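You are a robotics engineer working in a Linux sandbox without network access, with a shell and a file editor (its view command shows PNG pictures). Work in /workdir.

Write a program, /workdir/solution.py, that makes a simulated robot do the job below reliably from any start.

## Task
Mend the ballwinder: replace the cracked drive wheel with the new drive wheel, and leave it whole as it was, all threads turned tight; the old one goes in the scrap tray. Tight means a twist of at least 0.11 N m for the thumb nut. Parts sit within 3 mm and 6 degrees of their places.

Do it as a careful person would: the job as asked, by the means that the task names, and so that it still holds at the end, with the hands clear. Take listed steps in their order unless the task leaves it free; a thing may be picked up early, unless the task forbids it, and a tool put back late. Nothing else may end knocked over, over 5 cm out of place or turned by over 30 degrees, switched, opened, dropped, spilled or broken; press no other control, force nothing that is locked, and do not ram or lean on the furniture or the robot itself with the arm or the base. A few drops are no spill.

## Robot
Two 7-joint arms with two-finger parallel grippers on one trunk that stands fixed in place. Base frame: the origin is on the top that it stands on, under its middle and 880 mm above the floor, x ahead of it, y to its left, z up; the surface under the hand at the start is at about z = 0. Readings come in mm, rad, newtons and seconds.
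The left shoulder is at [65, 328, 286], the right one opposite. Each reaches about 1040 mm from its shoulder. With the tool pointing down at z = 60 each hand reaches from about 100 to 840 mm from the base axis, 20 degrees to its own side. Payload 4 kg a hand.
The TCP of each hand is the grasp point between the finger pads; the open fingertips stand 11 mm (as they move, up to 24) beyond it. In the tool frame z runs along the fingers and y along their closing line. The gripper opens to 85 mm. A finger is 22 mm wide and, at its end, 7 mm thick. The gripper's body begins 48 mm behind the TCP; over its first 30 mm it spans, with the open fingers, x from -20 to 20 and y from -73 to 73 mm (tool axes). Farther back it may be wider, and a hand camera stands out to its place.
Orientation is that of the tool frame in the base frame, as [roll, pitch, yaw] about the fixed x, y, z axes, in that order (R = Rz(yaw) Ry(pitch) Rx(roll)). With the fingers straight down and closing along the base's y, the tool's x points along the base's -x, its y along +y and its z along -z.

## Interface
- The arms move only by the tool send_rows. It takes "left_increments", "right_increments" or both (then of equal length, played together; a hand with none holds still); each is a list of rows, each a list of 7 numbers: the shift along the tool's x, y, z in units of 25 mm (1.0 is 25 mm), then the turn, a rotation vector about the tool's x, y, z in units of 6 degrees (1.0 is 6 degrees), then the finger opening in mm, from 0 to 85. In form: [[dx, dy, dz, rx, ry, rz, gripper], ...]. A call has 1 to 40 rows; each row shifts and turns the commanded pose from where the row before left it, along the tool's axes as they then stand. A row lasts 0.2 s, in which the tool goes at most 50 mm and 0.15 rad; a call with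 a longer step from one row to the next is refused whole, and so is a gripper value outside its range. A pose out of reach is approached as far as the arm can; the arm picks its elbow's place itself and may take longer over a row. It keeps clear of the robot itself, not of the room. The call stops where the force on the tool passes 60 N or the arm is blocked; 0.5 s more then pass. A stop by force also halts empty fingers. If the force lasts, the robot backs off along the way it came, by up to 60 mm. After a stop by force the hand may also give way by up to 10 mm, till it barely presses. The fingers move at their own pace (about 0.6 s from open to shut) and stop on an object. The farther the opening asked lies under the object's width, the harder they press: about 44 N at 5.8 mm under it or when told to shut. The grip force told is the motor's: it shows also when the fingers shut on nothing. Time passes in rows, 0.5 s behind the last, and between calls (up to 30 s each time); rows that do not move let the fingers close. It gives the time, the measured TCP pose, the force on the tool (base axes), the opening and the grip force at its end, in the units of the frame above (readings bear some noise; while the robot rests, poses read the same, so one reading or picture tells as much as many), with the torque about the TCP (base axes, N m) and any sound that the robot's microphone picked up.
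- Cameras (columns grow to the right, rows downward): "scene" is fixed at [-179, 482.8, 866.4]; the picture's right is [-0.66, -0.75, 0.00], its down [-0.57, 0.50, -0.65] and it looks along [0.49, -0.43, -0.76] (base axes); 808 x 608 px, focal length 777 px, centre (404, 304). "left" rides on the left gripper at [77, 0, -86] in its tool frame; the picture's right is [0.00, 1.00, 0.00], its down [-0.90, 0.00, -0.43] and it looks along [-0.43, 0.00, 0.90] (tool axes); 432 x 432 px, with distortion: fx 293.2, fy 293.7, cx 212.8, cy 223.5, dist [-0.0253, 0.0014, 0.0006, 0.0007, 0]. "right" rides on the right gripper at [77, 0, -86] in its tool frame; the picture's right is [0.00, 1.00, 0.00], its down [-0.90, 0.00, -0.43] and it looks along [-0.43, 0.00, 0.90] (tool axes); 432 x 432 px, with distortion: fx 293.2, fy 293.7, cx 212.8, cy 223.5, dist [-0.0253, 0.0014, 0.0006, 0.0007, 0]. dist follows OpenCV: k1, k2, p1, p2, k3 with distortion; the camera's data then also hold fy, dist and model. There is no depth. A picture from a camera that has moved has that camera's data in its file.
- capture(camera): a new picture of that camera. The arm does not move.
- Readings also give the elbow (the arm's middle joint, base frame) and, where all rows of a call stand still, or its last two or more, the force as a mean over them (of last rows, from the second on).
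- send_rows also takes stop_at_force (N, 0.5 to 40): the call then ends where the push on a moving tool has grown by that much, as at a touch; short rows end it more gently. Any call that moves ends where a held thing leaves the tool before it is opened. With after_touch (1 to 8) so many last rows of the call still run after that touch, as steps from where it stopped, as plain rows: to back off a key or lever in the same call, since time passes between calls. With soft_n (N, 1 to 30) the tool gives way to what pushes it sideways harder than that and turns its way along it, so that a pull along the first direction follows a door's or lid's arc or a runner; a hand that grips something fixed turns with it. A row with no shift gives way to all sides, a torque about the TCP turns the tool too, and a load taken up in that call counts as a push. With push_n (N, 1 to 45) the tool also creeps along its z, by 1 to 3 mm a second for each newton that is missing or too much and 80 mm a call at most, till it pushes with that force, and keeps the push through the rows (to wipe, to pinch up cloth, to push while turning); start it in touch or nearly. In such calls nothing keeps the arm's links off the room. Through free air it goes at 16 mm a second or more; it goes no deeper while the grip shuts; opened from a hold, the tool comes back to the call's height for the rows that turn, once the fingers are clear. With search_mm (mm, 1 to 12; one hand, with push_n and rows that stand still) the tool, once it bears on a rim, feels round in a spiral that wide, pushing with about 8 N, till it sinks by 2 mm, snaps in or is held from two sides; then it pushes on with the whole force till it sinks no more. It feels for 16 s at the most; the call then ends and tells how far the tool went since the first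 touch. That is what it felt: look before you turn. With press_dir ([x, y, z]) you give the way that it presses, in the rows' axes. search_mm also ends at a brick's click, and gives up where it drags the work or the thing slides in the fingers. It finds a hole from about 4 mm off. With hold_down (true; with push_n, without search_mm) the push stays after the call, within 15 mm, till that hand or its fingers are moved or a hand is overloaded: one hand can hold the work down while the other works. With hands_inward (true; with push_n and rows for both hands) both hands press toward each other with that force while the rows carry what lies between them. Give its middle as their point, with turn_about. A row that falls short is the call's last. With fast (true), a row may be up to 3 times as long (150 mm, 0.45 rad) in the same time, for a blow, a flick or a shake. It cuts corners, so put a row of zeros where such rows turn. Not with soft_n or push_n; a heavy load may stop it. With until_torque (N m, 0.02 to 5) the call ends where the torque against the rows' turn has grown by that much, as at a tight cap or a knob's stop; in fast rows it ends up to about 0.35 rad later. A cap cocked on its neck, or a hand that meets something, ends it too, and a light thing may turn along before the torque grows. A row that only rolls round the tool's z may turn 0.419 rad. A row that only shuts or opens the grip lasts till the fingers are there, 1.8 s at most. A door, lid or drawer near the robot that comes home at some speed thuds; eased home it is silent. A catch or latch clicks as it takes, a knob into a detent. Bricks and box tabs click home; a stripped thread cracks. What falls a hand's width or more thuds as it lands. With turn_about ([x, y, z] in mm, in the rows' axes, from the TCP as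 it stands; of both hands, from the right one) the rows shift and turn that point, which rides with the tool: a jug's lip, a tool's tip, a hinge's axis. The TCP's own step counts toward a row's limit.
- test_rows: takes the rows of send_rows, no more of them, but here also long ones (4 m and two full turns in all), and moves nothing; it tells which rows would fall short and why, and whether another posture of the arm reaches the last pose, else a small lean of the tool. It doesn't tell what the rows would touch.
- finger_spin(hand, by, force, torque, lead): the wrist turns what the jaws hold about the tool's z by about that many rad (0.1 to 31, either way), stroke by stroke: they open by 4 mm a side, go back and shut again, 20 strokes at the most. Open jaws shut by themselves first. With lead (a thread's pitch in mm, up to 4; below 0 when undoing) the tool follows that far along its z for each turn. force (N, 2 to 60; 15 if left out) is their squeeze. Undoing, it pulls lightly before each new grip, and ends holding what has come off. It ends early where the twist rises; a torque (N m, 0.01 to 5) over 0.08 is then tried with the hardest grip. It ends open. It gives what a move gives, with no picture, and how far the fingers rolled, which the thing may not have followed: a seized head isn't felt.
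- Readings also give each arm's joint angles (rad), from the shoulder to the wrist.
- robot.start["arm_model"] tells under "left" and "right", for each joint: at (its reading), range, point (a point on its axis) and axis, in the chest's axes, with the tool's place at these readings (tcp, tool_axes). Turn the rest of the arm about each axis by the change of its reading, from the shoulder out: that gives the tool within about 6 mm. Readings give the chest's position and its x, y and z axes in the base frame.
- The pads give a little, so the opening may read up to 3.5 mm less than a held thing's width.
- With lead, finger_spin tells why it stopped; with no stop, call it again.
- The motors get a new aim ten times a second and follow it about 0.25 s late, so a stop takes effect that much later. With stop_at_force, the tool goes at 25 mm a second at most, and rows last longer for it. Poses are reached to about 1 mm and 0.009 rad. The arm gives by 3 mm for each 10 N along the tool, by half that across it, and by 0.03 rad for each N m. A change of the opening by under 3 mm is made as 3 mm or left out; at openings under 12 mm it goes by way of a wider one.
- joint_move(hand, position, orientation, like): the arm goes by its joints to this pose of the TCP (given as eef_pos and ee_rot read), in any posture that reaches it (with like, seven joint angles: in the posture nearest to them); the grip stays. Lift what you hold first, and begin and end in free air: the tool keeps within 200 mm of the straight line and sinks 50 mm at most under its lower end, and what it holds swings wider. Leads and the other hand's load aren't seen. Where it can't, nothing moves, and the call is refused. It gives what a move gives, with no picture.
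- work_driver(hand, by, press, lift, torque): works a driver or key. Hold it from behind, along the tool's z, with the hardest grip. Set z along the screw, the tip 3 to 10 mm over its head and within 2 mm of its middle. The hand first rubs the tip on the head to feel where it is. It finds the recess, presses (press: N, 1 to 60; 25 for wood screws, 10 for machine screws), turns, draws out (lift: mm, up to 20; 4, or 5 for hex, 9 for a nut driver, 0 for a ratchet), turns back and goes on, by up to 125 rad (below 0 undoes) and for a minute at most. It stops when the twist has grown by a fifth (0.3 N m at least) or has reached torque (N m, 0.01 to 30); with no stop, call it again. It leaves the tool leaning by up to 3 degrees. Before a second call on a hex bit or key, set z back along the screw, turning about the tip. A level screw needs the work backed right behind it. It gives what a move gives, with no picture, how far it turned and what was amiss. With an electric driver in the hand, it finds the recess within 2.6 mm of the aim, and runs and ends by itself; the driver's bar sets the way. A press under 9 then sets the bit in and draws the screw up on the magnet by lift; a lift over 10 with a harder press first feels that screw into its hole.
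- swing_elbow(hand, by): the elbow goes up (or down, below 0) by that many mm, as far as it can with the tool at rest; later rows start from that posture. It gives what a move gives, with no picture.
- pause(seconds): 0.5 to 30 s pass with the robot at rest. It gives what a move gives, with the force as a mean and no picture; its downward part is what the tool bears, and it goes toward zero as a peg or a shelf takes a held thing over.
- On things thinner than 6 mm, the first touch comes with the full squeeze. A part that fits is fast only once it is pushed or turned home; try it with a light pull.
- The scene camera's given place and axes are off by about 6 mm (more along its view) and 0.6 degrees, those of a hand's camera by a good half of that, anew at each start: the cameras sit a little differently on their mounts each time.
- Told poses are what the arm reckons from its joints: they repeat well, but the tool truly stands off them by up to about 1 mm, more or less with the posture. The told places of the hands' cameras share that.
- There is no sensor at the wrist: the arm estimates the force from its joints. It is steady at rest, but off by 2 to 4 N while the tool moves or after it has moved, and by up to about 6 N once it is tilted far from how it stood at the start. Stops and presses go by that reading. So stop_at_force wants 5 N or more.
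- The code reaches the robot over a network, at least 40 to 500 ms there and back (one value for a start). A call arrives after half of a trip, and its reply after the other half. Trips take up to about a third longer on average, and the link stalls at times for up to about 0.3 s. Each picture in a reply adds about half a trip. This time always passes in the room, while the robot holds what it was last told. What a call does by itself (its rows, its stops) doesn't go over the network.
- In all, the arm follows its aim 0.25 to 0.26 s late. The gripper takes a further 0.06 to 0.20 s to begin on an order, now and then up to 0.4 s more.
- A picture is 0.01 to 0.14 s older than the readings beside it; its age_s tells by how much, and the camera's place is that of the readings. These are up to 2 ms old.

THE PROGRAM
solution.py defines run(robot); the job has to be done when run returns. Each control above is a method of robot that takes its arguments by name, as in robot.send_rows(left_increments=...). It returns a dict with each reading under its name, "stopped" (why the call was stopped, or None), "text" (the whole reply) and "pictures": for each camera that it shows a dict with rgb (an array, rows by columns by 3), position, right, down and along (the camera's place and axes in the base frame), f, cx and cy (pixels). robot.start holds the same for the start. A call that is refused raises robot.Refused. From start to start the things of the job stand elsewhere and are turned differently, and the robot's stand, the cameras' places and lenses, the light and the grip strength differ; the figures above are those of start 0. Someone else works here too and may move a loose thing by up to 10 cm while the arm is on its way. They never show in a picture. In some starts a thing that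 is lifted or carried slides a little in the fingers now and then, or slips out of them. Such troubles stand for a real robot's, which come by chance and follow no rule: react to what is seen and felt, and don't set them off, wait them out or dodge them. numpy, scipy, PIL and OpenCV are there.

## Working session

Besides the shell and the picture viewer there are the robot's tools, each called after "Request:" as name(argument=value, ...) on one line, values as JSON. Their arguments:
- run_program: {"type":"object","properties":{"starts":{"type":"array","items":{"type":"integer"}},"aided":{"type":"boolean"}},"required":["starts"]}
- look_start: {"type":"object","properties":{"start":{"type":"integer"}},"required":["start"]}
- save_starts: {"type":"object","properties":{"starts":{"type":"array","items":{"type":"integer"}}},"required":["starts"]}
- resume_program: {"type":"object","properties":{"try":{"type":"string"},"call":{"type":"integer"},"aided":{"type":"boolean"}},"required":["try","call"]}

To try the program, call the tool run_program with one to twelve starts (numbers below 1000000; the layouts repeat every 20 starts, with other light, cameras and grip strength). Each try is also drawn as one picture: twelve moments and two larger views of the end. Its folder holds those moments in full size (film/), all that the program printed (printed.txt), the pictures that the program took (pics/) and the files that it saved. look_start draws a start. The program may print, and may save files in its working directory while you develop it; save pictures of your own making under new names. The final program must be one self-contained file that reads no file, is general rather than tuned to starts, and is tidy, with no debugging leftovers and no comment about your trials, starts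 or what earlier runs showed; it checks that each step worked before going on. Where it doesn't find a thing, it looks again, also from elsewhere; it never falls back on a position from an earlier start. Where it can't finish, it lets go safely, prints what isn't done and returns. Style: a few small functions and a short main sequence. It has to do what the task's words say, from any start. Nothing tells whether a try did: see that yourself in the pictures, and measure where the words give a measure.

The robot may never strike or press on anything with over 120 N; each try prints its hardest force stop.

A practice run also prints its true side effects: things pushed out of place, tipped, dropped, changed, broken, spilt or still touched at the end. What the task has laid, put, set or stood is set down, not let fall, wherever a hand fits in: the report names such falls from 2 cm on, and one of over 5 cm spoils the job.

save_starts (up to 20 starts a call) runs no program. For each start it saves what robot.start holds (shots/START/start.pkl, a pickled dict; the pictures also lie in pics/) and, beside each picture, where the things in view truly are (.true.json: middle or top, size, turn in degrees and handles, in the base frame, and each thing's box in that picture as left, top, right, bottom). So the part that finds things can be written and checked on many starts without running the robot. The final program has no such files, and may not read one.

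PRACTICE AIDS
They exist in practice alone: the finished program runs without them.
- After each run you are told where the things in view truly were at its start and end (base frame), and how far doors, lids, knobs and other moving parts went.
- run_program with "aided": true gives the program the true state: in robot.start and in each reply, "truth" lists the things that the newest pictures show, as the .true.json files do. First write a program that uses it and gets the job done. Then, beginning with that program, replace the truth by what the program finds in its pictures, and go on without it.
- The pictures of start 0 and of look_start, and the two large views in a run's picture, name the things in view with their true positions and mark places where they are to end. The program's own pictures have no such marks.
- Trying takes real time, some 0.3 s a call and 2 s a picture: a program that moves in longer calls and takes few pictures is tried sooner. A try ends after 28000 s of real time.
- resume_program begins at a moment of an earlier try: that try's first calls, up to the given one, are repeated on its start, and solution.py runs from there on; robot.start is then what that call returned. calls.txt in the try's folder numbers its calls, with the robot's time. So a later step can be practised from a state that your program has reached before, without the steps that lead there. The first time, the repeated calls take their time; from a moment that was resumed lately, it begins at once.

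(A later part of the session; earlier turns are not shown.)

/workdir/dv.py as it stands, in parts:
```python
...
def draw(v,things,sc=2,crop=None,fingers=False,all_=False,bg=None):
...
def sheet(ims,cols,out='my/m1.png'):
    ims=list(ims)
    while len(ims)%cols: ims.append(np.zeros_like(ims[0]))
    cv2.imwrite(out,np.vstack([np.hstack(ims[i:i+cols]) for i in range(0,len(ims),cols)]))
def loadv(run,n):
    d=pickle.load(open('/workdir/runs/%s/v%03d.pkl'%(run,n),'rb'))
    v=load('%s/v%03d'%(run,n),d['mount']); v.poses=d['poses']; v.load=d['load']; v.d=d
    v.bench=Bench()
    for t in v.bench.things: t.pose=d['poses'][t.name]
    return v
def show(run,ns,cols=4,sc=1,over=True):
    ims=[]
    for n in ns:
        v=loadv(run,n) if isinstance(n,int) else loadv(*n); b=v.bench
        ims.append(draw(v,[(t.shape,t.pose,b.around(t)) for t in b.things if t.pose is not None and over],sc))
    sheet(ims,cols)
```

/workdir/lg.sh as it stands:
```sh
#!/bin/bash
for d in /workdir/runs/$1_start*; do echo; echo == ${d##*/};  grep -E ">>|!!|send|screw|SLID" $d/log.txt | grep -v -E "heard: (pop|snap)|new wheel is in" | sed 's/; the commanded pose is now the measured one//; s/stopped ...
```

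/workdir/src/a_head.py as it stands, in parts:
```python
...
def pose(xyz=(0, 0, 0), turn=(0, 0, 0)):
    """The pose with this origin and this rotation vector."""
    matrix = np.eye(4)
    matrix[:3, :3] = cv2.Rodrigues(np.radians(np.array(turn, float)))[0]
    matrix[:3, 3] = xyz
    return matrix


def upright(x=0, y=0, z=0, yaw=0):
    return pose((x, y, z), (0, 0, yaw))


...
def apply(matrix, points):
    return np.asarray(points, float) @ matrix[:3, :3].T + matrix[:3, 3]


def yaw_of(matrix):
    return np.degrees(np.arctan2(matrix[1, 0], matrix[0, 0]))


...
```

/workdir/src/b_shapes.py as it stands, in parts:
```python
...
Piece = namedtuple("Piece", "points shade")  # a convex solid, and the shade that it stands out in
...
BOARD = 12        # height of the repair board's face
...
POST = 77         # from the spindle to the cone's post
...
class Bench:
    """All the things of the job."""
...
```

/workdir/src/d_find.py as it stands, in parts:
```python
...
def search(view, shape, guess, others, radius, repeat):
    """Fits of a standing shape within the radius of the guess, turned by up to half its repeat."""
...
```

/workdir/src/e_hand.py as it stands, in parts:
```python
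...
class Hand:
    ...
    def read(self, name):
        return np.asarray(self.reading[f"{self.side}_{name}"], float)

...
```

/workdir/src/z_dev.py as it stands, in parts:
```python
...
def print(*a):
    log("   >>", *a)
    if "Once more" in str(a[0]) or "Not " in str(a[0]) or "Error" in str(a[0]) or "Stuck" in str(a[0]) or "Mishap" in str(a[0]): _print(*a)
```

Request:
run_program(starts=[120,121,122,123,124,125,126,127,128,129,130,131], aided=true)

```text
start 120: the program ran to its end; ended at 598 s after 393 calls; force stops 0; side effects: none; picture: runs/022_start120/film.png
truly, at the start (base frame, mm): drive wheel middle [307.0, 340.0, 25.0], turned -8.0 degrees; winder bridge middle [254.0, 118.0, 69.0], turned -90.0 degrees; winder crank middle [246.0, 64.0, 99.0], turned -120.0 degrees; winder cone middle [254.0, 157.0, 119.0], turned -90.0 degrees; thumb nut middle [254.0, 80.0, 99.0], turned -90.0 degrees; cracked drive wheel middle [254.0, 80.0, 51.0], turned -90.0 degrees; scrap tray top [360.0, -205.0, 16.0], turned -90.0 degrees; leaflet middle [580.0, -28.0, 133.0], turned -90.0 degrees; paste dauber middle [500.0, 370.0, 30.0], turned 90.0 degrees; paste pot middle [510.0, 450.0, 15.0], turned -90.0 degrees; ballwinder base middle [254.0, 115.0, 71.0], turned -90.0 degrees; winder repair board middle [320.0, 115.0, 6.0], turned -90.0 degrees; scrap tray middle [360.0, -205.0, 25.0], turned -90.0 degrees; pattern weight middle [620.0, 520.0, 23.0], turned 90.0 degrees; card embosser crank middle [790.0, 338.0, 115.0], turned to 0.0 degrees (shut 0.0, open 360.0); pattern weight middle [620.0, 600.0, 23.0], turned 90.0 degrees
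truly, at the end (base frame, mm): drive wheel middle [254.0, 80.0, 51.0], turned -62.0 degrees; winder bridge middle [254.0, 118.0, 69.0], turned -90.0 degrees; winder crank middle [246.0, 64.0, 99.0], turned -119.0 degrees; winder cone middle [254.0, 157.0, 119.0], turned -88.0 degrees; thumb nut middle [254.0, 80.0, 99.0], turned 57.0 degrees; cracked drive wheel middle [361.0, -205.0, 29.0], turned -132.0 degrees; ballwinder base middle [254.0, 115.0, 71.0], turned -90.0 degrees; winder repair board middle [320.0, 115.0, 6.0], turned -90.0 degrees; paste dauber middle [500.0, 370.0, 30.0], turned 90.0 degrees; paste pot middle [510.0, 450.0, 15.0], turned -90.0 degrees; scrap tray middle [360.0, -205.0, 25.0], turned -90.0 degrees; leaflet middle [580.0, -28.0, 133.0], turned -90.0 degrees; pattern weight middle [620.0, 520.0, 23.0], turned 90.0 degrees; pattern weight middle [620.0, 600.0, 23.0], turned 90.0 degrees; ink pad middle [300.0, 760.0, 8.0], turned -90.0 degrees
truly, parts that move: card embosser crank turns from 0 (shut) to 360 (open) degrees: 0 at the start, 0 to 0 on the way, 0 at the end; card embosser pressure lever turns from -40 (shut) to 10 (open) degrees: -40 at the start, -40 to -40 on the way, -40 at the end; card embosser roller turns from 0 (shut) to 360 (open) degrees: 0 at the start, 0 to 0 on the way, 0 at the end; card embosser roller yoke slides from 0 (shut) to 4 (open) mm: 0 at the start, 0 to 0 on the way, 0 at the end; card embosser lower roller turns from 0 (shut) to 360 (open) degrees: 0 at the start, 0 to 0 on the way, 0 at the end

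start 121: the program ran to its end; ended at 42 s after 15 calls; force stops 0; side effects: none; picture: runs/022_start121/film.png
truly, at the start (base frame, mm): drive wheel middle [266.0, 378.0, 25.0], turned 161.0 degrees; winder bridge middle [204.0, 168.0, 69.0], turned -90.0 degrees; winder crank middle [196.0, 114.0, 99.0], turned -120.0 degrees; winder cone middle [204.0, 207.0, 119.0], turned -90.0 degrees; thumb nut middle [204.0, 130.0, 99.0], turned -90.0 degrees; cracked drive wheel middle [204.0, 130.0, 51.0], turned -90.0 degrees; scrap tray top [310.0, -155.0, 16.0], turned -90.0 degrees; leaflet middle [536.0, 30.0, 133.0], turned -88.0 degrees; winder repair board middle [270.0, 165.0, 6.0], turned -90.0 degrees; ballwinder base middle [204.0, 165.0, 71.0], turned -90.0 degrees; paste pot middle [460.0, 500.0, 15.0], turned -90.0 degrees; scrap tray middle [310.0, -155.0, 25.0], turned -90.0 degrees; paste dauber middle [450.0, 420.0, 30.0], turned 90.0 degrees; pattern weight middle [570.0, 570.0, 23.0], turned 90.0 degrees; pattern weight middle [570.0, 650.0, 23.0], turned 90.0 degrees; pattern weight middle [570.0, 730.0, 23.0], turned 90.0 degrees
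truly, at the end (base frame, mm): drive wheel middle [266.0, 378.0, 25.0], turned 161.0 degrees; winder bridge middle [204.0, 168.0, 69.0], turned -90.0 degrees; winder crank middle [196.0, 114.0, 99.0], turned -120.0 degrees; winder cone middle [204.0, 207.0, 119.0], turned -90.0 degrees; thumb nut middle [204.0, 130.0, 99.0], turned -90.0 degrees; cracked drive wheel middle [204.0, 130.0, 51.0], turned -90.0 degrees; scrap tray top [310.0, -155.0, 16.0], turned -90.0 degrees; leaflet middle [536.0, 30.0, 133.0], turned -88.0 degrees; paste dauber middle [450.0, 420.0, 30.0], turned 90.0 degrees; paste pot middle [460.0, 500.0, 15.0], turned -90.0 degrees; scrap tray middle [310.0, -155.0, 25.0], turned -90.0 degrees; winder repair board middle [270.0, 165.0, 6.0], turned -90.0 degrees; pattern weight middle [570.0, 570.0, 23.0], turned 90.0 degrees; ballwinder base middle [204.0, 165.0, 71.0], turned -90.0 degrees; yellow t-shirt middle [539.0, -288.0, 38.0], its own corners (two of the hem, then the upper outer ends) [[457.0, -296.0, 6.0], [523.0, -283.0, 6.0], [587.0, -386.0, 6.0], [481.0, -220.0, 6.0]], the middle of its top edge [619.0, -309.0, 6.0], 19% lying open; pattern weight middle [570.0, 650.0, 23.0], turned 90.0 degrees
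truly, parts that move: card embosser pressure lever turns from -40 (shut) to 10 (open) degrees: -40 at the start, -40 to -40 on the way, -40 at the end
Refused: 99.1 is not a number from 0 to 85

start 122: the program ran to its end; ended at 583 s after 383 calls; force stops 0; side effects: none; picture: runs/022_start122/film.png
truly, at the start (base frame, mm): drive wheel middle [348.0, 255.0, 25.0], turned -34.0 degrees; winder bridge middle [254.0, -32.0, 69.0], turned -90.0 degrees; winder crank middle [246.0, -86.0, 99.0], turned -120.0 degrees; winder cone middle [254.0, 7.0, 119.0], turned -90.0 degrees; thumb nut middle [254.0, -70.0, 99.0], turned -90.0 degrees; cracked drive wheel middle [254.0, -70.0, 51.0], turned -90.0 degrees; scrap tray top [360.0, -355.0, 16.0], turned -90.0 degrees; paste dauber middle [500.0, 220.0, 30.0], turned 90.0 degrees; paste pot middle [510.0, 300.0, 15.0], turned -90.0 degrees; leaflet middle [580.0, -178.0, 133.0], turned -90.0 degrees; winder repair board middle [320.0, -35.0, 6.0], turned -90.0 degrees; scrap tray middle [360.0, -355.0, 25.0], turned -90.0 degrees; ballwinder base middle [254.0, -35.0, 71.0], turned -90.0 degrees; card embosser crank middle [790.0, 188.0, 115.0], turned to 0.0 degrees (shut 0.0, open 360.0); pattern weight middle [620.0, 370.0, 23.0], turned 90.0 degrees; card embosser roller yoke middle [790.0, 50.0, 91.0], slid to 0.0 (shut 0.0, open 4.0)
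truly, at the end (base frame, mm): drive wheel middle [254.0, -71.0, 51.0], turned -93.0 degrees; winder bridge middle [253.0, -31.0, 69.0], turned -90.0 degrees; winder crank middle [245.0, -86.0, 99.0], turned -120.0 degrees; winder cone middle [254.0, 7.0, 119.0], turned -90.0 degrees; thumb nut middle [254.0, -70.0, 99.0], turned 92.0 degrees; cracked drive wheel middle [361.0, -355.0, 29.0], turned -151.0 degrees; scrap tray top [360.0, -355.0, 16.0], turned -90.0 degrees; ballwinder base middle [254.0, -35.0, 71.0], turned -90.0 degrees; winder repair board middle [320.0, -35.0, 6.0], turned -90.0 degrees; paste pot middle [510.0, 300.0, 15.0], turned -90.0 degrees; scrap tray middle [360.0, -355.0, 25.0], turned -90.0 degrees; leaflet middle [580.0, -178.0, 133.0], turned -90.0 degrees; paste dauber middle [500.0, 220.0, 30.0], turned 90.0 degrees; pattern weight middle [620.0, 370.0, 23.0], turned 90.0 degrees
truly, parts that move: card embosser crank turns from 0 (shut) to 360 (open) degrees: 0 at the start, 0 to 0 on the way, 0 at the end; card embosser roller yoke slides from 0 (shut) to 4 (open) mm: 0 at the start, 0 to 0 on the way, 0 at the end; card embosser roller turns from 0 (shut) to 360 (open) degrees: 0 at the start, 0 to 0 on the way, 0 at the end; card embosser lower roller turns from 0 (shut) to 360 (open) degrees: 0 at the start, 0 to 0 on the way, 0 at the end
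Once more: the new wheel is not between the fingers.

start 123: the program ran to its end; ended at 612 s after 378 calls; force stops 0; side effects: none; picture: runs/022_start123/film.png
truly, at the start (base frame, mm): drive wheel middle [275.0, 257.0, 25.0], turned -153.0 degrees; winder bridge middle [254.0, 18.0, 69.0], turned -90.0 degrees; winder crank middle [246.0, -36.0, 99.0], turned -120.0 degrees; winder cone middle [254.0, 57.0, 119.0], turned -90.0 degrees; thumb nut middle [254.0, -20.0, 99.0], turned -90.0 degrees; cracked drive wheel middle [254.0, -20.0, 51.0], turned -90.0 degrees; scrap tray top [360.0, -305.0, 16.0], turned -90.0 degrees; leaflet middle [580.0, -128.0, 133.0], turned -90.0 degrees; paste dauber middle [500.0, 270.0, 30.0], turned 90.0 degrees; paste pot middle [510.0, 350.0, 15.0], turned -90.0 degrees; scrap tray middle [360.0, -305.0, 25.0], turned -90.0 degrees; winder repair board middle [320.0, 15.0, 6.0], turned -90.0 degrees; ballwinder base middle [254.0, 15.0, 71.0], turned -90.0 degrees; pattern weight middle [620.0, 420.0, 23.0], turned 90.0 degrees; yellow t-shirt middle [589.0, -437.0, 38.0], its own corners (two of the hem, then the upper outer ends) [[508.0, -446.0, 6.0], [573.0, -432.0, 6.0], [638.0, -536.0, 6.0], [532.0, -370.0, 6.0]], the middle of its top edge [669.0, -459.0, 6.0], 19% lying open; card embosser crank middle [790.0, 238.0, 115.0], turned to 0.0 degrees (shut 0.0, open 360.0)
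truly, at the end (base frame, mm): drive wheel middle [254.0, -20.0, 51.0], turned 165.0 degrees; winder bridge middle [255.0, 18.0, 69.0], turned -90.0 degrees; winder crank middle [246.0, -36.0, 99.0], turned -120.0 degrees; winder cone middle [254.0, 57.0, 119.0], turned -89.0 degrees; thumb nut middle [254.0, -20.0, 99.0], turned 35.0 degrees; cracked drive wheel middle [361.0, -306.0, 29.0], turned -144.0 degrees; scrap tray top [360.0, -305.0, 16.0], turned -90.0 degrees; ballwinder base middle [254.0, 15.0, 71.0], turned -90.0 degrees; winder repair board middle [320.0, 15.0, 6.0], turned -90.0 degrees; paste pot middle [510.0, 350.0, 15.0], turned -90.0 degrees; paste dauber middle [500.0, 270.0, 30.0], turned 90.0 degrees; ink pad middle [299.0, 660.0, 8.0], turned -90.0 degrees; leaflet middle [580.0, -128.0, 133.0], turned -90.0 degrees; scrap tray middle [360.0, -305.0, 25.0], turned -90.0 degrees; repair ticket middle [430.0, 660.0, 1.0], turned -90.0 degrees; pattern weight middle [620.0, 420.0, 23.0], turned 90.0 degrees
truly, parts that move: card embosser crank turns from 0 (shut) to 360 (open) degrees: 0 at the start, 0 to 0 on the way, 0 at the end; card embosser roller turns from 0 (shut) to 360 (open) degrees: 0 at the start, 0 to 0 on the way, 0 at the end; card embosser lower roller turns from 0 (shut) to 360 (open) degrees: 0 at the start, 0 to 0 on the way, 0 at the end; card embosser roller yoke slides from 0 (shut) to 4 (open) mm: 0 at the start, 0 to 0 on the way, 0 at the end

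start 124: the program ran to its end; ended at 629 s after 394 calls; force stops 0; side effects: none; picture: runs/022_start124/film.png
truly, at the start (base frame, mm): drive wheel middle [322.0, 293.0, 25.0], turned -49.0 degrees; winder bridge middle [254.0, 68.0, 69.0], turned -90.0 degrees; winder crank middle [246.0, 14.0, 99.0], turned -120.0 degrees; winder cone middle [254.0, 107.0, 119.0], turned -90.0 degrees; thumb nut middle [254.0, 30.0, 99.0], turned -90.0 degrees; cracked drive wheel middle [254.0, 30.0, 51.0], turned -90.0 degrees; scrap tray top [360.0, -255.0, 16.0], turned -90.0 degrees; leaflet middle [580.0, -78.0, 133.0], turned -90.0 degrees; paste dauber middle [500.0, 320.0, 30.0], turned 90.0 degrees; paste pot middle [510.0, 400.0, 15.0], turned -90.0 degrees; scrap tray middle [360.0, -255.0, 25.0], turned -90.0 degrees; card embosser crank middle [790.0, 288.0, 115.0], turned to 0.0 degrees (shut 0.0, open 360.0); winder repair board middle [320.0, 65.0, 6.0], turned -90.0 degrees; ballwinder base middle [254.0, 65.0, 71.0], turned -90.0 degrees; card embosser roller yoke middle [790.0, 150.0, 91.0], slid to 0.0 (shut 0.0, open 4.0); pattern weight middle [620.0, 470.0, 23.0], turned 90.0 degrees
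truly, at the end (base frame, mm): drive wheel middle [254.0, 30.0, 51.0], turned -98.0 degrees; winder bridge middle [254.0, 69.0, 69.0], turned -90.0 degrees; winder crank middle [245.0, 14.0, 99.0], turned -121.0 degrees; winder cone middle [254.0, 107.0, 119.0], turned -88.0 degrees; thumb nut middle [254.0, 30.0, 99.0], turned 59.0 degrees; cracked drive wheel middle [361.0, -255.0, 29.0], turned -138.0 degrees; scrap tray top [360.0, -255.0, 16.0], turned -90.0 degrees; ballwinder base middle [254.0, 65.0, 71.0], turned -90.0 degrees; winder repair board middle [320.0, 65.0, 6.0], turned -90.0 degrees; paste pot middle [510.0, 400.0, 15.0], turned -90.0 degrees; paste dauber middle [500.0, 320.0, 30.0], turned 90.0 degrees; scrap tray middle [360.0, -255.0, 25.0], turned -90.0 degrees; leaflet middle [580.0, -78.0, 133.0], turned -90.0 degrees; pattern weight middle [620.0, 470.0, 23.0], turned 90.0 degrees
truly, parts that move: card embosser crank turns from 0 (shut) to 360 (open) degrees: 0 at the start, 0 to 0 on the way, 0 at the end; card embosser roller yoke slides from 0 (shut) to 4 (open) mm: 0 at the start, 0 to 0 on the way, 0 at the end; card embosser pressure lever turns from -40 (shut) to 10 (open) degrees: -40 at the start, -40 to -40 on the way, -40 at the end; card embosser roller turns from 0 (shut) to 360 (open) degrees: 0 at the start, 0 to 0 on the way, 0 at the end; card embosser lower roller turns from 0 (shut) to 360 (open) degrees: 0 at the start, 0 to 0 on the way, 0 at the end
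Once more: the bridge did not come up with the fingers.

start 125: the program ran to its end; ended at 610 s after 393 calls; force stops 0; side effects: none; picture: runs/022_start125/film.png
truly, at the start (base frame, mm): drive wheel middle [233.0, 310.0, 25.0], turned 147.0 degrees; winder bridge middle [204.0, 68.0, 69.0], turned -90.0 degrees; winder crank middle [196.0, 14.0, 99.0], turned -120.0 degrees; winder cone middle [204.0, 107.0, 119.0], turned -90.0 degrees; thumb nut middle [204.0, 30.0, 99.0], turned -90.0 degrees; cracked drive wheel middle [204.0, 30.0, 51.0], turned -90.0 degrees; scrap tray top [310.0, -255.0, 16.0], turned -90.0 degrees; leaflet middle [530.0, -78.0, 133.0], turned -90.0 degrees; paste dauber middle [450.0, 320.0, 30.0], turned 90.0 degrees; paste pot middle [460.0, 400.0, 15.0], turned -90.0 degrees; scrap tray middle [310.0, -255.0, 25.0], turned -90.0 degrees; card embosser crank middle [740.0, 288.0, 115.0], turned to 0.0 degrees (shut 0.0, open 360.0); winder repair board middle [270.0, 65.0, 6.0], turned -90.0 degrees; pattern weight middle [570.0, 470.0, 23.0], turned 90.0 degrees; card embosser pressure lever middle [777.0, 33.0, 116.0], turned to -40.0 degrees (shut -40.0, open 10.0); yellow t-shirt middle [539.0, -387.0, 38.0], its own corners (two of the hem, then the upper outer ends) [[458.0, -396.0, 6.0], [523.0, -382.0, 6.0], [588.0, -486.0, 6.0], [482.0, -320.0, 6.0]], the middle of its top edge [619.0, -409.0, 6.0], 19% lying open
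truly, at the end (base frame, mm): drive wheel middle [204.0, 30.0, 51.0], turned 88.0 degrees; winder bridge middle [204.0, 68.0, 69.0], turned -89.0 degrees; winder crank middle [195.0, 16.0, 99.0], turned -121.0 degrees; winder cone middle [204.0, 106.0, 119.0], turned -89.0 degrees; thumb nut middle [204.0, 30.0, 99.0], turned 57.0 degrees; cracked drive wheel middle [311.0, -255.0, 29.0], turned -141.0 degrees; ballwinder base middle [204.0, 65.0, 71.0], turned -90.0 degrees; winder repair board middle [270.0, 65.0, 6.0], turned -90.0 degrees; paste pot middle [460.0, 400.0, 15.0], turned -90.0 degrees; paste dauber middle [450.0, 320.0, 30.0], turned 90.0 degrees; pattern weight middle [570.0, 470.0, 23.0], turned 90.0 degrees; scrap tray middle [310.0, -255.0, 25.0], turned -90.0 degrees; leaflet middle [530.0, -78.0, 133.0], turned -90.0 degrees
truly, parts that move: card embosser crank turns from 0 (shut) to 360 (open) degrees: 0 at the start, 0 to 0 on the way, 0 at the end; card embosser pressure lever turns from -40 (shut) to 10 (open) degrees: -40 at the start, -40 to -40 on the way, -40 at the end; button press lever turns from -55 (shut) to -5 (open) degrees: -55 at the start, -55 to -55 on the way, -55 at the end; card embosser roller turns from 0 (shut) to 360 (open) degrees: 0 at the start, 0 to 0 on the way, 0 at the end; card embosser lower roller turns from 0 (shut) to 360 (open) degrees: 0 at the start, 0 to 0 on the way, 0 at the end

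start 126: the program ran to its end; ended at 592 s after 382 calls; force stops 0; side effects: none; picture: runs/022_start126/film.png
truly, at the start (base frame, mm): drive wheel middle [359.0, 313.0, 25.0], turned 139.0 degrees; winder bridge middle [254.0, 68.0, 69.0], turned -90.0 degrees; winder crank middle [246.0, 14.0, 99.0], turned -120.0 degrees; winder cone middle [254.0, 107.0, 119.0], turned -90.0 degrees; thumb nut middle [254.0, 30.0, 99.0], turned -90.0 degrees; cracked drive wheel middle [254.0, 30.0, 51.0], turned -90.0 degrees; scrap tray top [360.0, -255.0, 16.0], turned -90.0 degrees; leaflet middle [580.0, -78.0, 133.0], turned -90.0 degrees; paste dauber middle [500.0, 320.0, 30.0], turned 90.0 degrees; ballwinder base middle [254.0, 65.0, 71.0], turned -90.0 degrees; winder repair board middle [320.0, 65.0, 6.0], turned -90.0 degrees; scrap tray middle [360.0, -255.0, 25.0], turned -90.0 degrees; paste pot middle [510.0, 400.0, 15.0], turned -90.0 degrees
truly, at the end (base frame, mm): drive wheel middle [254.0, 30.0, 51.0], turned 86.0 degrees; winder bridge middle [254.0, 68.0, 69.0], turned -90.0 degrees; winder crank middle [245.0, 14.0, 99.0], turned -120.0 degrees; winder cone middle [254.0, 106.0, 119.0], turned -89.0 degrees; thumb nut middle [254.0, 29.0, 99.0], turned 86.0 degrees; cracked drive wheel middle [360.0, -255.0, 29.0], turned -139.0 degrees; scrap tray top [360.0, -255.0, 16.0], turned -90.0 degrees; ballwinder base middle [254.0, 64.0, 71.0], turned -90.0 degrees; winder repair board middle [320.0, 65.0, 6.0], turned -90.0 degrees; paste pot middle [510.0, 400.0, 15.0], turned -90.0 degrees; paste dauber middle [500.0, 320.0, 30.0], turned 90.0 degrees; leaflet middle [580.0, -78.0, 133.0], turned -90.0 degrees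; scrap tray middle [360.0, -255.0, 25.0], turned -90.0 degrees; ink pad middle [300.0, 710.0, 8.0], turned -90.0 degrees; pattern weight middle [620.0, 470.0, 23.0], turned 90.0 degrees; repair ticket middle [430.0, 710.0, 1.0], turned -90.0 degrees
truly, parts that move: card embosser roller turns from 0 (shut) to 360 (open) degrees: 0 at the start, 0 to 0 on the way, 0 at the end; card embosser roller yoke slides from 0 (shut) to 4 (open) mm: 0 at the start, 0 to 0 on the way, 0 at the end; card embosser lower roller turns from 0 (shut) to 360 (open) degrees: 0 at the start, 0 to 0 on the way, 0 at the end

start 127: the program ran to its end; ended at 726 s after 406 calls; force stops 0; side effects: none; picture: runs/022_start127/film.png
truly, at the start (base frame, mm): drive wheel middle [324.0, 273.0, 25.0], turned -104.0 degrees; winder bridge middle [254.0, -32.0, 69.0], turned -90.0 degrees; winder crank middle [246.0, -86.0, 99.0], turned -120.0 degrees; winder cone middle [254.0, 7.0, 119.0], turned -90.0 degrees; thumb nut middle [254.0, -70.0, 99.0], turned -90.0 degrees; cracked drive wheel middle [254.0, -70.0, 51.0], turned -90.0 degrees; scrap tray top [360.0, -355.0, 16.0], turned -90.0 degrees; paste dauber middle [500.0, 220.0, 30.0], turned 90.0 degrees; leaflet middle [594.0, -173.0, 133.0], turned -93.0 degrees; winder repair board middle [320.0, -35.0, 6.0], turned -90.0 degrees; scrap tray middle [360.0, -355.0, 25.0], turned -90.0 degrees; paste pot middle [510.0, 300.0, 15.0], turned -90.0 degrees; ballwinder base middle [254.0, -35.0, 71.0], turned -90.0 degrees; card embosser crank middle [790.0, 188.0, 115.0], turned to 0.0 degrees (shut 0.0, open 360.0); card embosser roller yoke middle [790.0, 50.0, 91.0], slid to 0.0 (shut 0.0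, open 4.0); card embosser roller middle [790.0, 50.0, 66.0], turned to 0.0 degrees (shut 0.0, open 360.0)
truly, at the end (base frame, mm): drive wheel middle [254.0, -70.0, 51.0], turned -156.0 degrees; winder bridge middle [253.0, -32.0, 69.0], turned -90.0 degrees; winder crank middle [245.0, -86.0, 99.0], turned -120.0 degrees; winder cone middle [254.0, 6.0, 119.0], turned -90.0 degrees; thumb nut middle [254.0, -70.0, 99.0], turned 68.0 degrees; cracked drive wheel middle [361.0, -355.0, 29.0], turned -148.0 degrees; scrap tray top [360.0, -355.0, 16.0], turned -90.0 degrees; ballwinder base middle [254.0, -35.0, 71.0], turned -90.0 degrees; winder repair board middle [320.0, -35.0, 6.0], turned -90.0 degrees; ink pad middle [300.0, 610.0, 8.0], turned -90.0 degrees; repair ticket middle [430.0, 610.0, 1.0], turned -90.0 degrees; paste pot middle [510.0, 300.0, 15.0], turned -90.0 degrees; scrap tray middle [360.0, -355.0, 25.0], turned -90.0 degrees; leaflet middle [594.0, -173.0, 133.0], turned -93.0 degrees; paste dauber middle [500.0, 220.0, 30.0], turned 90.0 degrees; pattern weight middle [620.0, 450.0, 23.0], turned 90.0 degrees
truly, parts that move: card embosser crank turns from 0 (shut) to 360 (open) degrees: 0 at the start, 0 to 0 on the way, 0 at the end; card embosser roller yoke slides from 0 (shut) to 4 (open) mm: 0 at the start, 0 to 0 on the way, 0 at the end; card embosser roller turns from 0 (shut) to 360 (open) degrees: 0 at the start, 0 to 0 on the way, 0 at the end; gummed tape dispenser lever turns from 0 (shut) to 65 (open) degrees: -0 at the start, -0 to -0 on the way, -0 at the end; card embosser lower roller turns from 0 (shut) to 360 (open) degrees: 0 at the start, 0 to 0 on the way, 0 at the end
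Once more: the crank does not sit as it should.

start 128: the program ran to its end; ended at 559 s after 379 calls; force stops 0; side effects: none; picture: runs/022_start128/film.png
truly, at the start (base frame, mm): drive wheel middle [279.0, 265.0, 25.0], turned 7.0 degrees; winder bridge middle [254.0, 68.0, 69.0], turned -90.0 degrees; winder crank middle [246.0, 14.0, 99.0], turned -120.0 degrees; winder cone middle [254.0, 107.0, 119.0], turned -90.0 degrees; thumb nut middle [254.0, 30.0, 99.0], turned -90.0 degrees; cracked drive wheel middle [254.0, 30.0, 51.0], turned -90.0 degrees; scrap tray top [360.0, -255.0, 16.0], turned -90.0 degrees; leaflet middle [580.0, -78.0, 133.0], turned -90.0 degrees; paste dauber middle [500.0, 320.0, 30.0], turned 90.0 degrees; paste pot middle [510.0, 400.0, 15.0], turned -90.0 degrees; card embosser pressure lever middle [827.0, 32.0, 116.0], turned to -40.0 degrees (shut -40.0, open 10.0); scrap tray middle [360.0, -255.0, 25.0], turned -90.0 degrees; pattern weight middle [620.0, 470.0, 23.0], turned 90.0 degrees; card embosser crank middle [790.0, 288.0, 115.0], turned to 0.0 degrees (shut 0.0, open 360.0); winder repair board middle [320.0, 65.0, 6.0], turned -90.0 degrees; yellow t-shirt middle [589.0, -388.0, 38.0], its own corners (two of the hem, then the upper outer ends) [[507.0, -396.0, 6.0], [573.0, -383.0, 6.0], [637.0, -486.0, 6.0], [531.0, -320.0, 6.0]], the middle of its top edge [669.0, -409.0, 6.0], 19% lying open
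truly, at the end (base frame, mm): drive wheel middle [254.0, 30.0, 51.0], turned -34.0 degrees; winder bridge middle [254.0, 69.0, 69.0], turned -89.0 degrees; winder crank middle [246.0, 14.0, 99.0], turned -120.0 degrees; winder cone middle [254.0, 107.0, 119.0], turned -89.0 degrees; thumb nut middle [254.0, 30.0, 99.0], turned 77.0 degrees; cracked drive wheel middle [361.0, -255.0, 29.0], turned -138.0 degrees; scrap tray top [360.0, -255.0, 16.0], turned -90.0 degrees; ballwinder base middle [254.0, 65.0, 71.0], turned -90.0 degrees; winder repair board middle [320.0, 65.0, 6.0], turned -90.0 degrees; paste pot middle [510.0, 400.0, 15.0], turned -90.0 degrees; paste dauber middle [500.0, 320.0, 30.0], turned 90.0 degrees; scrap tray middle [360.0, -255.0, 25.0], turned -90.0 degrees; leaflet middle [580.0, -78.0, 133.0], turned -90.0 degrees; ink pad middle [300.0, 710.0, 8.0], turned -90.0 degrees; repair ticket middle [430.0, 710.0, 1.0], turned -90.0 degrees; pattern weight middle [620.0, 550.0, 23.0], turned 90.0 degrees
truly, parts that move: card embosser pressure lever turns from -40 (shut) to 10 (open) degrees: -40 at the start, -40 to -40 on the way, -40 at the end; card embosser crank turns from 0 (shut) to 360 (open) degrees: 0 at the start, 0 to 0 on the way, 0 at the end; button press lever turns from -55 (shut) to -5 (open) degrees: -55 at the start, -55 to -55 on the way, -55 at the end; button press ram slides from 0 (shut) to 44 (open) mm: -0 at the start, -0 to -0 on the way, -0 at the end; card embosser roller turns from 0 (shut) to 360 (open) degrees: 0 at the start, 0 to 0 on the way, 0 at the end; packing table top center drawer slides from 0 (shut) to 288 (open) mm: 0 at the start, 0 to 0 on the way, 0 at the end; card embosser lower roller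 turns from 0 (shut) to 360 (open) degrees: 0 at the start, 0 to 0 on the way, 0 at the end

start 129: the program ran to its end; ended at 681 s after 384 calls; force stops 0; side effects: none; picture: runs/022_start129/film.png
truly, at the start (base frame, mm): drive wheel middle [322.0, 307.0, 25.0], turned -90.0 degrees; winder bridge middle [254.0, 18.0, 69.0], turned -90.0 degrees; winder crank middle [246.0, -36.0, 99.0], turned -120.0 degrees; winder cone middle [254.0, 57.0, 119.0], turned -90.0 degrees; thumb nut middle [254.0, -20.0, 99.0], turned -90.0 degrees; cracked drive wheel middle [254.0, -20.0, 51.0], turned -90.0 degrees; scrap tray top [360.0, -305.0, 16.0], turned -90.0 degrees; leaflet middle [580.0, -128.0, 133.0], turned -90.0 degrees; paste dauber middle [500.0, 270.0, 30.0], turned 90.0 degrees; paste pot middle [510.0, 350.0, 15.0], turned -90.0 degrees; winder repair board middle [320.0, 15.0, 6.0], turned -90.0 degrees; ballwinder base middle [254.0, 15.0, 71.0], turned -90.0 degrees; scrap tray middle [360.0, -305.0, 25.0], turned -90.0 degrees; card embosser crank middle [790.0, 238.0, 115.0], turned to 0.0 degrees (shut 0.0, open 360.0); card embosser roller yoke middle [790.0, 100.0, 91.0], slid to 0.0 (shut 0.0, open 4.0); pattern weight middle [620.0, 420.0, 23.0], turned 90.0 degrees
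truly, at the end (base frame, mm): drive wheel middle [254.0, -20.0, 51.0], turned -147.0 degrees; winder bridge middle [254.0, 19.0, 69.0], turned -90.0 degrees; winder crank middle [246.0, -36.0, 99.0], turned -120.0 degrees; winder cone middle [254.0, 56.0, 119.0], turned -89.0 degrees; thumb nut middle [254.0, -20.0, 99.0], turned 90.0 degrees; cracked drive wheel middle [361.0, -305.0, 29.0], turned -144.0 degrees; scrap tray top [360.0, -305.0, 16.0], turned -90.0 degrees; ballwinder base middle [254.0, 15.0, 71.0], turned -90.0 degrees; winder repair board middle [320.0, 15.0, 6.0], turned -90.0 degrees; paste pot middle [510.0, 350.0, 15.0], turned -90.0 degrees; paste dauber middle [500.0, 270.0, 30.0], turned 90.0 degrees; leaflet middle [580.0, -128.0, 133.0], turned -90.0 degrees; scrap tray middle [360.0, -305.0, 25.0], turned -90.0 degrees; pattern weight middle [620.0, 420.0, 23.0], turned 90.0 degrees
truly, parts that move: card embosser crank turns from 0 (shut) to 360 (open) degrees: 0 at the start, 0 to 0 on the way, 0 at the end; card embosser roller yoke slides from 0 (shut) to 4 (open) mm: 0 at the start, 0 to 0 on the way, 0 at the end; card embosser roller turns from 0 (shut) to 360 (open) degrees: 0 at the start, 0 to 0 on the way, 0 at the end; card embosser lower roller turns from 0 (shut) to 360 (open) degrees: 0 at the start, 0 to 0 on the way, 0 at the end
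Once more: the bridge was not where it had been.

start 130: the program ran to its end; ended at 629 s after 387 calls; force stops 0; side effects: none; picture: runs/022_start130/film.png
truly, at the start (base frame, mm): drive wheel middle [340.0, 354.0, 25.0], turned 100.0 degrees; winder bridge middle [254.0, 68.0, 69.0], turned -90.0 degrees; winder crank middle [246.0, 14.0, 99.0], turned -120.0 degrees; winder cone middle [254.0, 107.0, 119.0], turned -90.0 degrees; thumb nut middle [254.0, 30.0, 99.0], turned -90.0 degrees; cracked drive wheel middle [254.0, 30.0, 51.0], turned -90.0 degrees; scrap tray top [360.0, -255.0, 16.0], turned -90.0 degrees; leaflet middle [580.0, -78.0, 133.0], turned -90.0 degrees; paste dauber middle [500.0, 320.0, 30.0], turned 90.0 degrees; paste pot middle [510.0, 400.0, 15.0], turned -90.0 degrees; winder repair board middle [320.0, 65.0, 6.0], turned -90.0 degrees; scrap tray middle [360.0, -255.0, 25.0], turned -90.0 degrees; ballwinder base middle [254.0, 65.0, 71.0], turned -90.0 degrees; pattern weight middle [620.0, 470.0, 23.0], turned 90.0 degrees; card embosser crank middle [790.0, 288.0, 115.0], turned to 0.0 degrees (shut 0.0, open 360.0); pattern weight middle [620.0, 550.0, 23.0], turned 90.0 degrees
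truly, at the end (base frame, mm): drive wheel middle [255.0, 30.0, 51.0], turned 38.0 degrees; winder bridge middle [254.0, 68.0, 69.0], turned -90.0 degrees; winder crank middle [246.0, 14.0, 99.0], turned -120.0 degrees; winder cone middle [254.0, 107.0, 119.0], turned -90.0 degrees; thumb nut middle [254.0, 30.0, 99.0], turned 84.0 degrees; cracked drive wheel middle [360.0, -255.0, 29.0], turned -138.0 degrees; ballwinder base middle [254.0, 65.0, 71.0], turned -90.0 degrees; winder repair board middle [320.0, 65.0, 6.0], turned -90.0 degrees; paste pot middle [510.0, 400.0, 15.0], turned -90.0 degrees; paste dauber middle [500.0, 320.0, 30.0], turned 90.0 degrees; scrap tray middle [360.0, -255.0, 25.0], turned -90.0 degrees; leaflet middle [580.0, -78.0, 133.0], turned -90.0 degrees
truly, parts that move: card embosser crank turns from 0 (shut) to 360 (open) degrees: 0 at the start, 0 to 0 on the way, 0 at the end; card embosser pressure lever turns from -40 (shut) to 10 (open) degrees: -40 at the start, -40 to -40 on the way, -40 at the end; card embosser roller yoke slides from 0 (shut) to 4 (open) mm: 0 at the start, 0 to 0 on the way, 0 at the end; card embosser roller turns from 0 (shut) to 360 (open) degrees: 0 at the start, 0 to 0 on the way, 0 at the end; card embosser lower roller turns from 0 (shut) to 360 (open) degrees: 0 at the start, 0 to 0 on the way, 0 at the end
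Once more: the bridge is not between the fingers.

start 131: the program ran to its end; ended at 609 s after 390 calls; force stops 0; side effects: none; picture: runs/022_start131/film.png
truly, at the start (base frame, mm): drive wheel middle [309.0, 307.0, 25.0], turned -34.0 degrees; winder bridge middle [254.0, 68.0, 69.0], turned -90.0 degrees; winder crank middle [246.0, 14.0, 99.0], turned -120.0 degrees; winder cone middle [254.0, 107.0, 119.0], turned -90.0 degrees; thumb nut middle [254.0, 30.0, 99.0], turned -90.0 degrees; cracked drive wheel middle [254.0, 30.0, 51.0], turned -90.0 degrees; scrap tray top [360.0, -255.0, 16.0], turned -90.0 degrees; leaflet middle [592.0, -68.0, 133.0], turned -90.0 degrees; winder repair board middle [320.0, 65.0, 6.0], turned -90.0 degrees; ballwinder base middle [254.0, 65.0, 71.0], turned -90.0 degrees; scrap tray middle [360.0, -255.0, 25.0], turned -90.0 degrees; paste dauber middle [500.0, 320.0, 30.0], turned 90.0 degrees
truly, at the end (base frame, mm): drive wheel middle [254.0, 30.0, 51.0], turned -85.0 degrees; winder bridge middle [254.0, 69.0, 69.0], turned -90.0 degrees; winder crank middle [245.0, 14.0, 99.0], turned -120.0 degrees; winder cone middle [254.0, 107.0, 119.0], turned -89.0 degrees; thumb nut middle [254.0, 30.0, 99.0], turned 69.0 degrees; cracked drive wheel middle [361.0, -254.0, 29.0], turned -139.0 degrees; scrap tray top [360.0, -255.0, 16.0], turned -90.0 degrees; ballwinder base middle [254.0, 65.0, 71.0], turned -90.0 degrees; winder repair board middle [320.0, 65.0, 6.0], turned -90.0 degrees; paste pot middle [510.0, 400.0, 15.0], turned -90.0 degrees; paste dauber middle [500.0, 320.0, 30.0], turned 90.0 degrees; scrap tray middle [360.0, -255.0, 25.0], turned -90.0 degrees; leaflet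 middle [592.0, -68.0, 133.0], turned -90.0 degrees; pattern weight middle [620.0, 470.0, 23.0], turned 90.0 degrees; pattern weight middle [620.0, 550.0, 23.0], turned 90.0 degrees
truly, parts that move: card embosser roller turns from 0 (shut) to 360 (open) degrees: 0 at the start, 0 to 0 on the way, 0 at the end; card embosser roller yoke slides from 0 (shut) to 4 (open) mm: 0 at the start, 0 to 0 on the way, 0 at the end; card embosser lower roller turns from 0 (shut) to 360 (open) degrees: 0 at the start, 0 to 0 on the way, 0 at the end
```

```bash
cd /workdir && ./lg.sh 022 && cat runs/022_start121/log.txt && cat dv.py
```

```text
== 022_start120
  171 v007 follow_slide SLID thumb nut err[-0.   0.   1.5] tilt 0
569:3: 573:2: 585:2: depth 6.36

== 022_start121
    self.send([grip_row(opening)])
  File "solution.py", line 1130, in send
    r = _send(self, rows, **o)
  File "solution.py", line 512, in send
    self.reading = self.robot.send_rows(**{self.side + "_increments": batch}, **options)

== 022_start122
  216 v022 follow_slide SLID bridge err[ 1.1 -1.9  1.2] yaw-0.3 tilt 0
   >> Once more: the new wheel is not between the fingers.
   !! new wheel believed [347.3 255.3  12. ] tool [347.3 255.1  49.8] w 43.7 true ([361.0, 314.0, 25.0], -34.0, 0, [12.0, 38.0])
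559:4: 565:2: 570:2: depth 6.10

== 022_start123
516:3: 524:4: 588:3: 594:2: 598:3: depth 6.20

== 022_start124
  219 v022 follow_slide SLID bridge err[0.3 0.3 1.8] yaw+1.4 tilt 0
  320     send ['r 5: the held thing left the tool'] [398.7 119.3  32.1]
   >> Once more: the bridge did not come up with the fingers.
   !! bridge believed [398.7 119.3  32.1] tool [398.6 119.3  58.3] w 0.0 true ([398.0, 120.0, 17.0], -91.0, 0, [12.0, 22.0])
  414 r 5: it sank and bears again, or is held from two sides [254.4  29.7  74.3]
600:4: 607:3: 615:2: depth 6.20

== 022_start125
  213 v022 follow_slide SLID bridge err[-0.2 -0.4  1.6] yaw+0.0 tilt 0
  302 r 5 (left hand): it sank and bears again, or is held from two sides [204.7  28.9  37.6]
542:4: 579:4: 591:2: 597:2: depth 6.36

== 022_start126
  223 v022 follow_slide SLID bridge err[0.3 0.7 0.9] yaw-0.3 tilt 0
565:3: 572:2: 578:2: depth 6.09

== 022_start127
  251 v022 follow_slide SLID bridge err[ 0.2 -0.2  0.4] yaw+0.3 tilt 0
  428 v052 follow_slide SLID crank err[-1.1 -2.9 -0.7] yaw-1.0 TILT3 tilt 0
  438 r 5: it sank and bears again, or is held from two sides [252.1 -72.9  74. ]
   >> Once more: the crank does not sit as it should.
   !! crank believed [253.4 -69.9  74. ] tool [240.9 -93.6 163. ] w 34.4 true ([246.0, -86.0, 99.0], -118.0, 5, [72.0, 127.0])
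  492 r 5: it sank and bears again, or is held from two sides [254.  -70.8  74.1]
695:4: 703:2: 710:2: depth 6.10

== 022_start128
  213 v022 follow_slide SLID bridge err[ 0.4 -0.2  1.6] yaw+0.0 tilt 0
536:4: 542:2: 546:3: depth 6.15

== 022_start129
  230 v022 follow_slide SLID bridge err[-0.5 -0.6  0.6] yaw+0.1 tilt 0
   >> Once more: the bridge was not where it had been.
   !! bridge believed [397.6  70.8  12. ] tool [396.4  70.4  91.3] w 46.4 true ([381.0, 155.0, 17.0], -89.0, 0, [12.0, 22.0])
652:2: 659:2: 666:3: depth 6.27

== 022_start130
  233 v022 follow_slide SLID bridge err[-0.3  1.   0.8] yaw+0.2 tilt 0
   >> Once more: the bridge is not between the fingers.
   !! bridge believed [398.9 119.9  12. ] tool [398.8 119.7  37.8] w 46.1 true ([373.0, 207.0, 17.0], -91.0, 0, [12.0, 22.0])
604:4: 609:2: 615:2: depth 6.09

== 022_start131
  216 v022 follow_slide SLID bridge err[ 0.6 -1.3  0.3] yaw-0.1 tilt 0
504:3: 586:2: 592:3: 597:2: depth 6.20
Traceback (most recent call last):
  File "solution.py", line 1056, in run
    persist(step, hand, thing)
    ~~~~~~~^^^^^^^^^^^^^^^^^^^
  File "solution.py", line 1127, in persist
    DEV["thing"] = t; return _persist(step, h, t)
                             ~~~~~~~~^^^^^^^^^^^^
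  File "solution.py", line 1028, in persist
    return step(hand, thing)
  File "solution.py", line 1095, in g
    r = f(*a, **k)
  File "solution.py", line 694, in measure_winder
    views = [spot_winder(hand), *survey(hand)]
             ~~~~~~~~~~~^^^^^^
  File "solution.py", line 680, in spot_winder
    raise Stuck("the ballwinder is nowhere to be seen")
<run_path>.Stuck: the ballwinder is nowhere to be seen

During handling of the above exception, another exception occurred:

Traceback (most recent call last):
  File "solution.py", line 1137, in run
    try: _run(robot)
         ~~~~^^^^^^^
  File "solution.py", line 1058, in run
    let_go(hand)
    ~~~~~~^^^^^^
  File "solution.py", line 1039, in let_go
    hand.fingers(max(hand.read("gripper_width") + 14, 42))
    ~~~~~~~~~~~~^^^^^^^^^^^^^^^^^^^^^^^^^^^^^^^^^^^^^^^^^^
  File "solution.py", line 536, in fingers
    self.send([grip_row(opening)])
    ~~~~~~~~~^^^^^^^^^^^^^^^^^^^^^
  File "solution.py", line 1130, in send
    r = _send(self, rows, **o)
  File "solution.py", line 512, in send
    self.reading = self.robot.send_rows(**{self.side + "_increments": batch}, **options)
                   ~~~~~~~~~~~~~~~~~~~~^^^^^^^^^^^^^^^^^^^^^^^^^^^^^^^^^^^^^^^^^^^^^^^^^
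Refused: 99.1 is not a number from 0 to 85

END drive wheel [266.0, 378.0, 25.0] 161.0 0 [12.0, 38.0]
END winder bridge [204.0, 168.0, 69.0] -90.0 0 [64.0, 74.0]
END winder crank [196.0, 114.0, 99.0] -120.0 3 [73.0, 126.0]
END winder cone [204.0, 207.0, 119.0] -90.0 0 [74.0, 164.0]
END thumb nut [204.0, 130.0, 99.0] -90.0 0 [87.0, 110.0]
END cracked drive wheel [204.0, 130.0, 51.0] -90.0 0 [38.0, 64.0]
END scrap tray [310.0, -155.0, 25.0] -90.0 0 [12.0, 38.0]
END ballwinder base [204.0, 165.0, 71.0] -90.0 0 [12.0, 131.0]
import pickle,glob,sys,time
for f in ('a_head','b_shapes','c_vision','d_find'): exec(open(f'/workdir/src/{f}.py').read())
np.set_printoptions(precision=2, suppress=True, linewidth=170)
def load(f,mount=None):
    d=pickle.load(open('/workdir/runs/'+f+'.pkl','rb')); h=list(d['pictures'])[0]
    T=np.eye(4); T[:3,:3]=Rotation.from_euler('xyz',d[h+'_ee_rot']).as_matrix(); T[:3,3]=d[h+'_eef_pos']
    M=Mount(d['pictures'][h],T)
    if 'told' in d: M.told=d['told']
    else: M.told=pose((77,0,-86))@pose(turn=(0,-25.5,0))@upright(yaw=90)
    if mount is not None: M.correction=mount
    v=View(d['pictures'][h],T,d[h+'_gripper_width'],M); v.camera=lambda: v.tool@M.pose()
    v.rgb=np.asarray(d['pictures'][h]['rgb']); v.truth={t['name']:t for t in d.get('truth',[]) if 'centre' in t}; v.name=f
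    return v
def draw(v,things,sc=2,crop=None,fingers=False,all_=False,bg=None):
    im=cv2.cvtColor(v.rgb,cv2.COLOR_RGB2BGR) if bg is None else bg
    im=cv2.resize(im,None,fx=sc,fy=sc,interpolation=cv2.INTER_CUBIC)
    P=lambda p:(int(round((p[0]+.5)*sc-.5)),int(round((p[1]+.5)*sc-.5)))
    for shape,where,others in things:
        l=outline(v,shape,where,others)
        if not len(l.points): continue
        px=v.project(apply(where,l.points)); f,w=edges_near(v,l,where,2.5)
        for p,q,ww in zip(px,f,w):
            cv2.circle(im,P(p),1,(0,255,0) if ww>0 and np.linalg.norm(p-q)<1.5 else (255,0,255),-1)
    if fingers:
        for s in finger_solids(v.opening):
            q=v.project(apply(v.tool,s)); o=hull_of(q)[0]
            cv2.polylines(im,[np.array([P(p) for p in q[o]])],True,(0,255,255),1)
    if crop is not None:
        x,y,r=crop; im=cv2.getRectSubPix(im,(2*r*sc,2*r*sc),(x*sc,y*sc))
    cv2.putText(im,v.name,(4,14),0,0.45,(0,255,255),1)
    return im
def sheet(ims,cols,out='my/m1.png'):
    ims=list(ims)
    while len(ims)%cols: ims.append(np.zeros_like(ims[0]))
    cv2.imwrite(out,np.vstack([np.hstack(ims[i:i+cols]) for i in range(0,len(ims),cols)]))
def loadv(run,n):
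    d=pickle.load(open('/workdir/runs/%s/v%03d.pkl'%(run,n),'rb'))
    v=load('%s/v%03d'%(run,n),d['mount']); v.poses=d['poses']; v.load=d['load']; v.d=d
    v.bench=Bench()
    for t in v.bench.things: t.pose=d['poses'][t.name]
    return v
def show(run,ns,cols=4,sc=1,over=True):
    ims=[]
    for n in ns:
        v=loadv(run,n) if isinstance(n,int) else loadv(*n); b=v.bench
        ims.append(draw(v,[(t.shape,t.pose,b.around(t)) for t in b.things if t.pose is not None and over],sc))
    sheet(ims,cols)
```

```bash
cd /workdir && ls runs/022_start121 && python3 - <<'E'
exec(open('dv.py').read())
show('022_start121',[1,2,3,4],4,1)
E
```

```text
calls.txt
film
film.png
log.txt
pics
printed.txt
solution.py
v001.pkl
v002.pkl
v003.pkl
v004.pkl
```

View /workdir/my/m1.png

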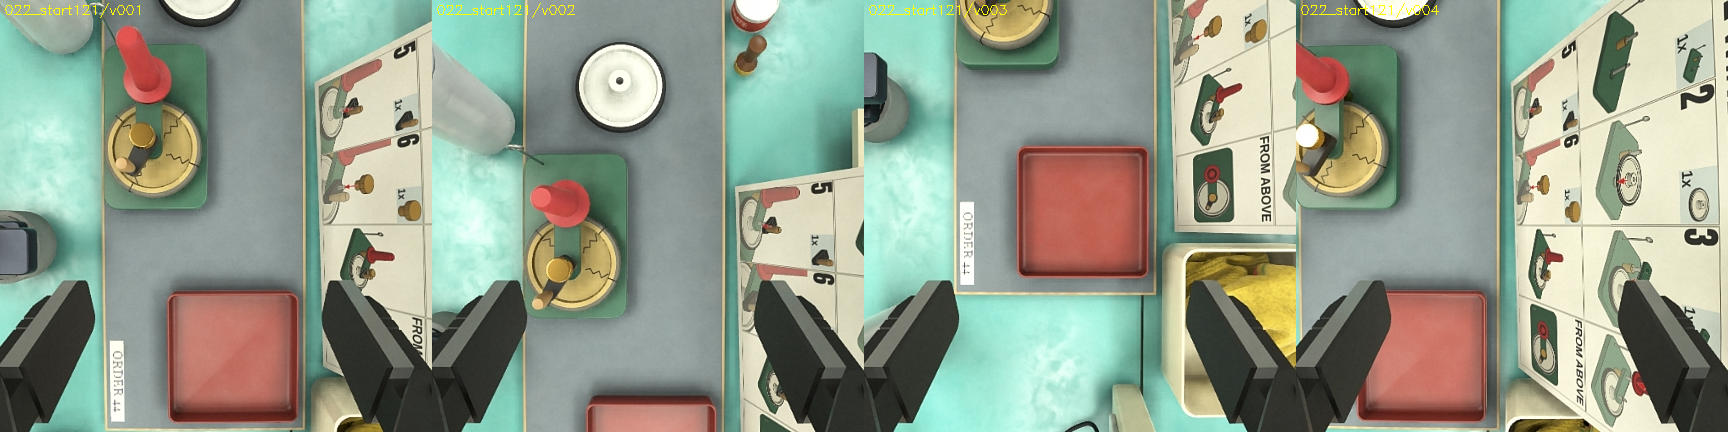

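```bash
cd /workdir && cat > sw.py <<'E'
exec(open('dv.py').read())
def whole_of(bench):
    parts = [bench.old_wheel, bench.bridge, bench.cone]
    to_post = pose((-POST, 0, 0))
    return [Piece(apply(to_post @ seat, piece.points), piece.shade) for shape, seat in
             [(bench.base.shape, pose())] + [(part.shape, part.seat) for part in parts]
             for piece in shape if piece.shade != "hole"]
if __name__=='__main__':
    ims=[]
    for n,(x,y) in zip((1,2,4),((280, 0), (300, 150), (430, 0))):
        v=loadv('022_start121',n); bench=Bench(); whole=whole_of(bench)
        fits=search(v, bench.cone.shape, upright(x, y + 50, BOARD + bench.cone.seat[2, 3]), [], 260, 0)
        print([(f[0][:2,3],round(f[1],2)) for f in fits])
        cone=fits[0][0]
        fits=search(v, whole, upright(*cone[:2, 3], BOARD), [], 8, 360)
        print('  ',[(f[0][:2,3],round(yaw_of(f[0])),round(f[1],2)) for f in fits])
        ims.append(draw(v,[(whole,fits[0][0],[])],1))
    sheet(ims,3)
E
python3 sw.py
```

```text
[(array([200.25, 212.15]), 0.66), (array([200.62, 212.13]), 0.56), (array([362.71, -85.46]), 0.33), (array([439.82, 192.45]), 0.32), (array([ 97.2 , 280.85]), 0.31), (array([  24., -206.]), 0.0)]
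   [(array([200.36, 212.12]), 91, 0.44), (array([200.64, 212.15]), 95, 0.43), (array([199.69, 212.12]), -92, 0.32), (array([200.63, 212.11]), -88, 0.31), (array([200.6 , 212.28]), -86, 0.31), (array([200.25, 212.15]), -180, 0.0)]
[(array([251.19, -69.92]), 0.83), (array([437.47, 463.62]), 0.8), (array([196.47, 207.63]), 0.67), (array([366.78, -69.95]), 0.67), (array([199.46, 207.62]), 0.64), (array([ 44., -56.]), 0.0)]
   [(array([251.19, -69.85]), 84, 0.22), (array([249.84, -70.55]), 75, 0.2), (array([249.92, -70.57]), 80, 0.19), (array([251.21, -69.81]), 90, 0.19), (array([250.99, -69.84]), 63, 0.18), (array([251.19, -69.92]), -180, 0.0)]
[(array([195.5 , 212.44]), 0.78), (array([195.64, 212.36]), 0.78), (array([195.65, 212.43]), 0.78), (array([195.45, 212.51]), 0.75), (array([522.78, 248.91]), 0.3), (array([ 174., -206.]), 0.0)]
   [(array([195.96, 213.87]), -1, 0.59), (array([195.93, 213.8 ]), -1, 0.58), (array([195.89, 213.71]), -1, 0.57), (array([197.18, 209.94]), 90, 0.51), (array([195.7 , 212.41]), 19, 0.4), (array([195.5 , 212.44]), -180, 0.0)]
```

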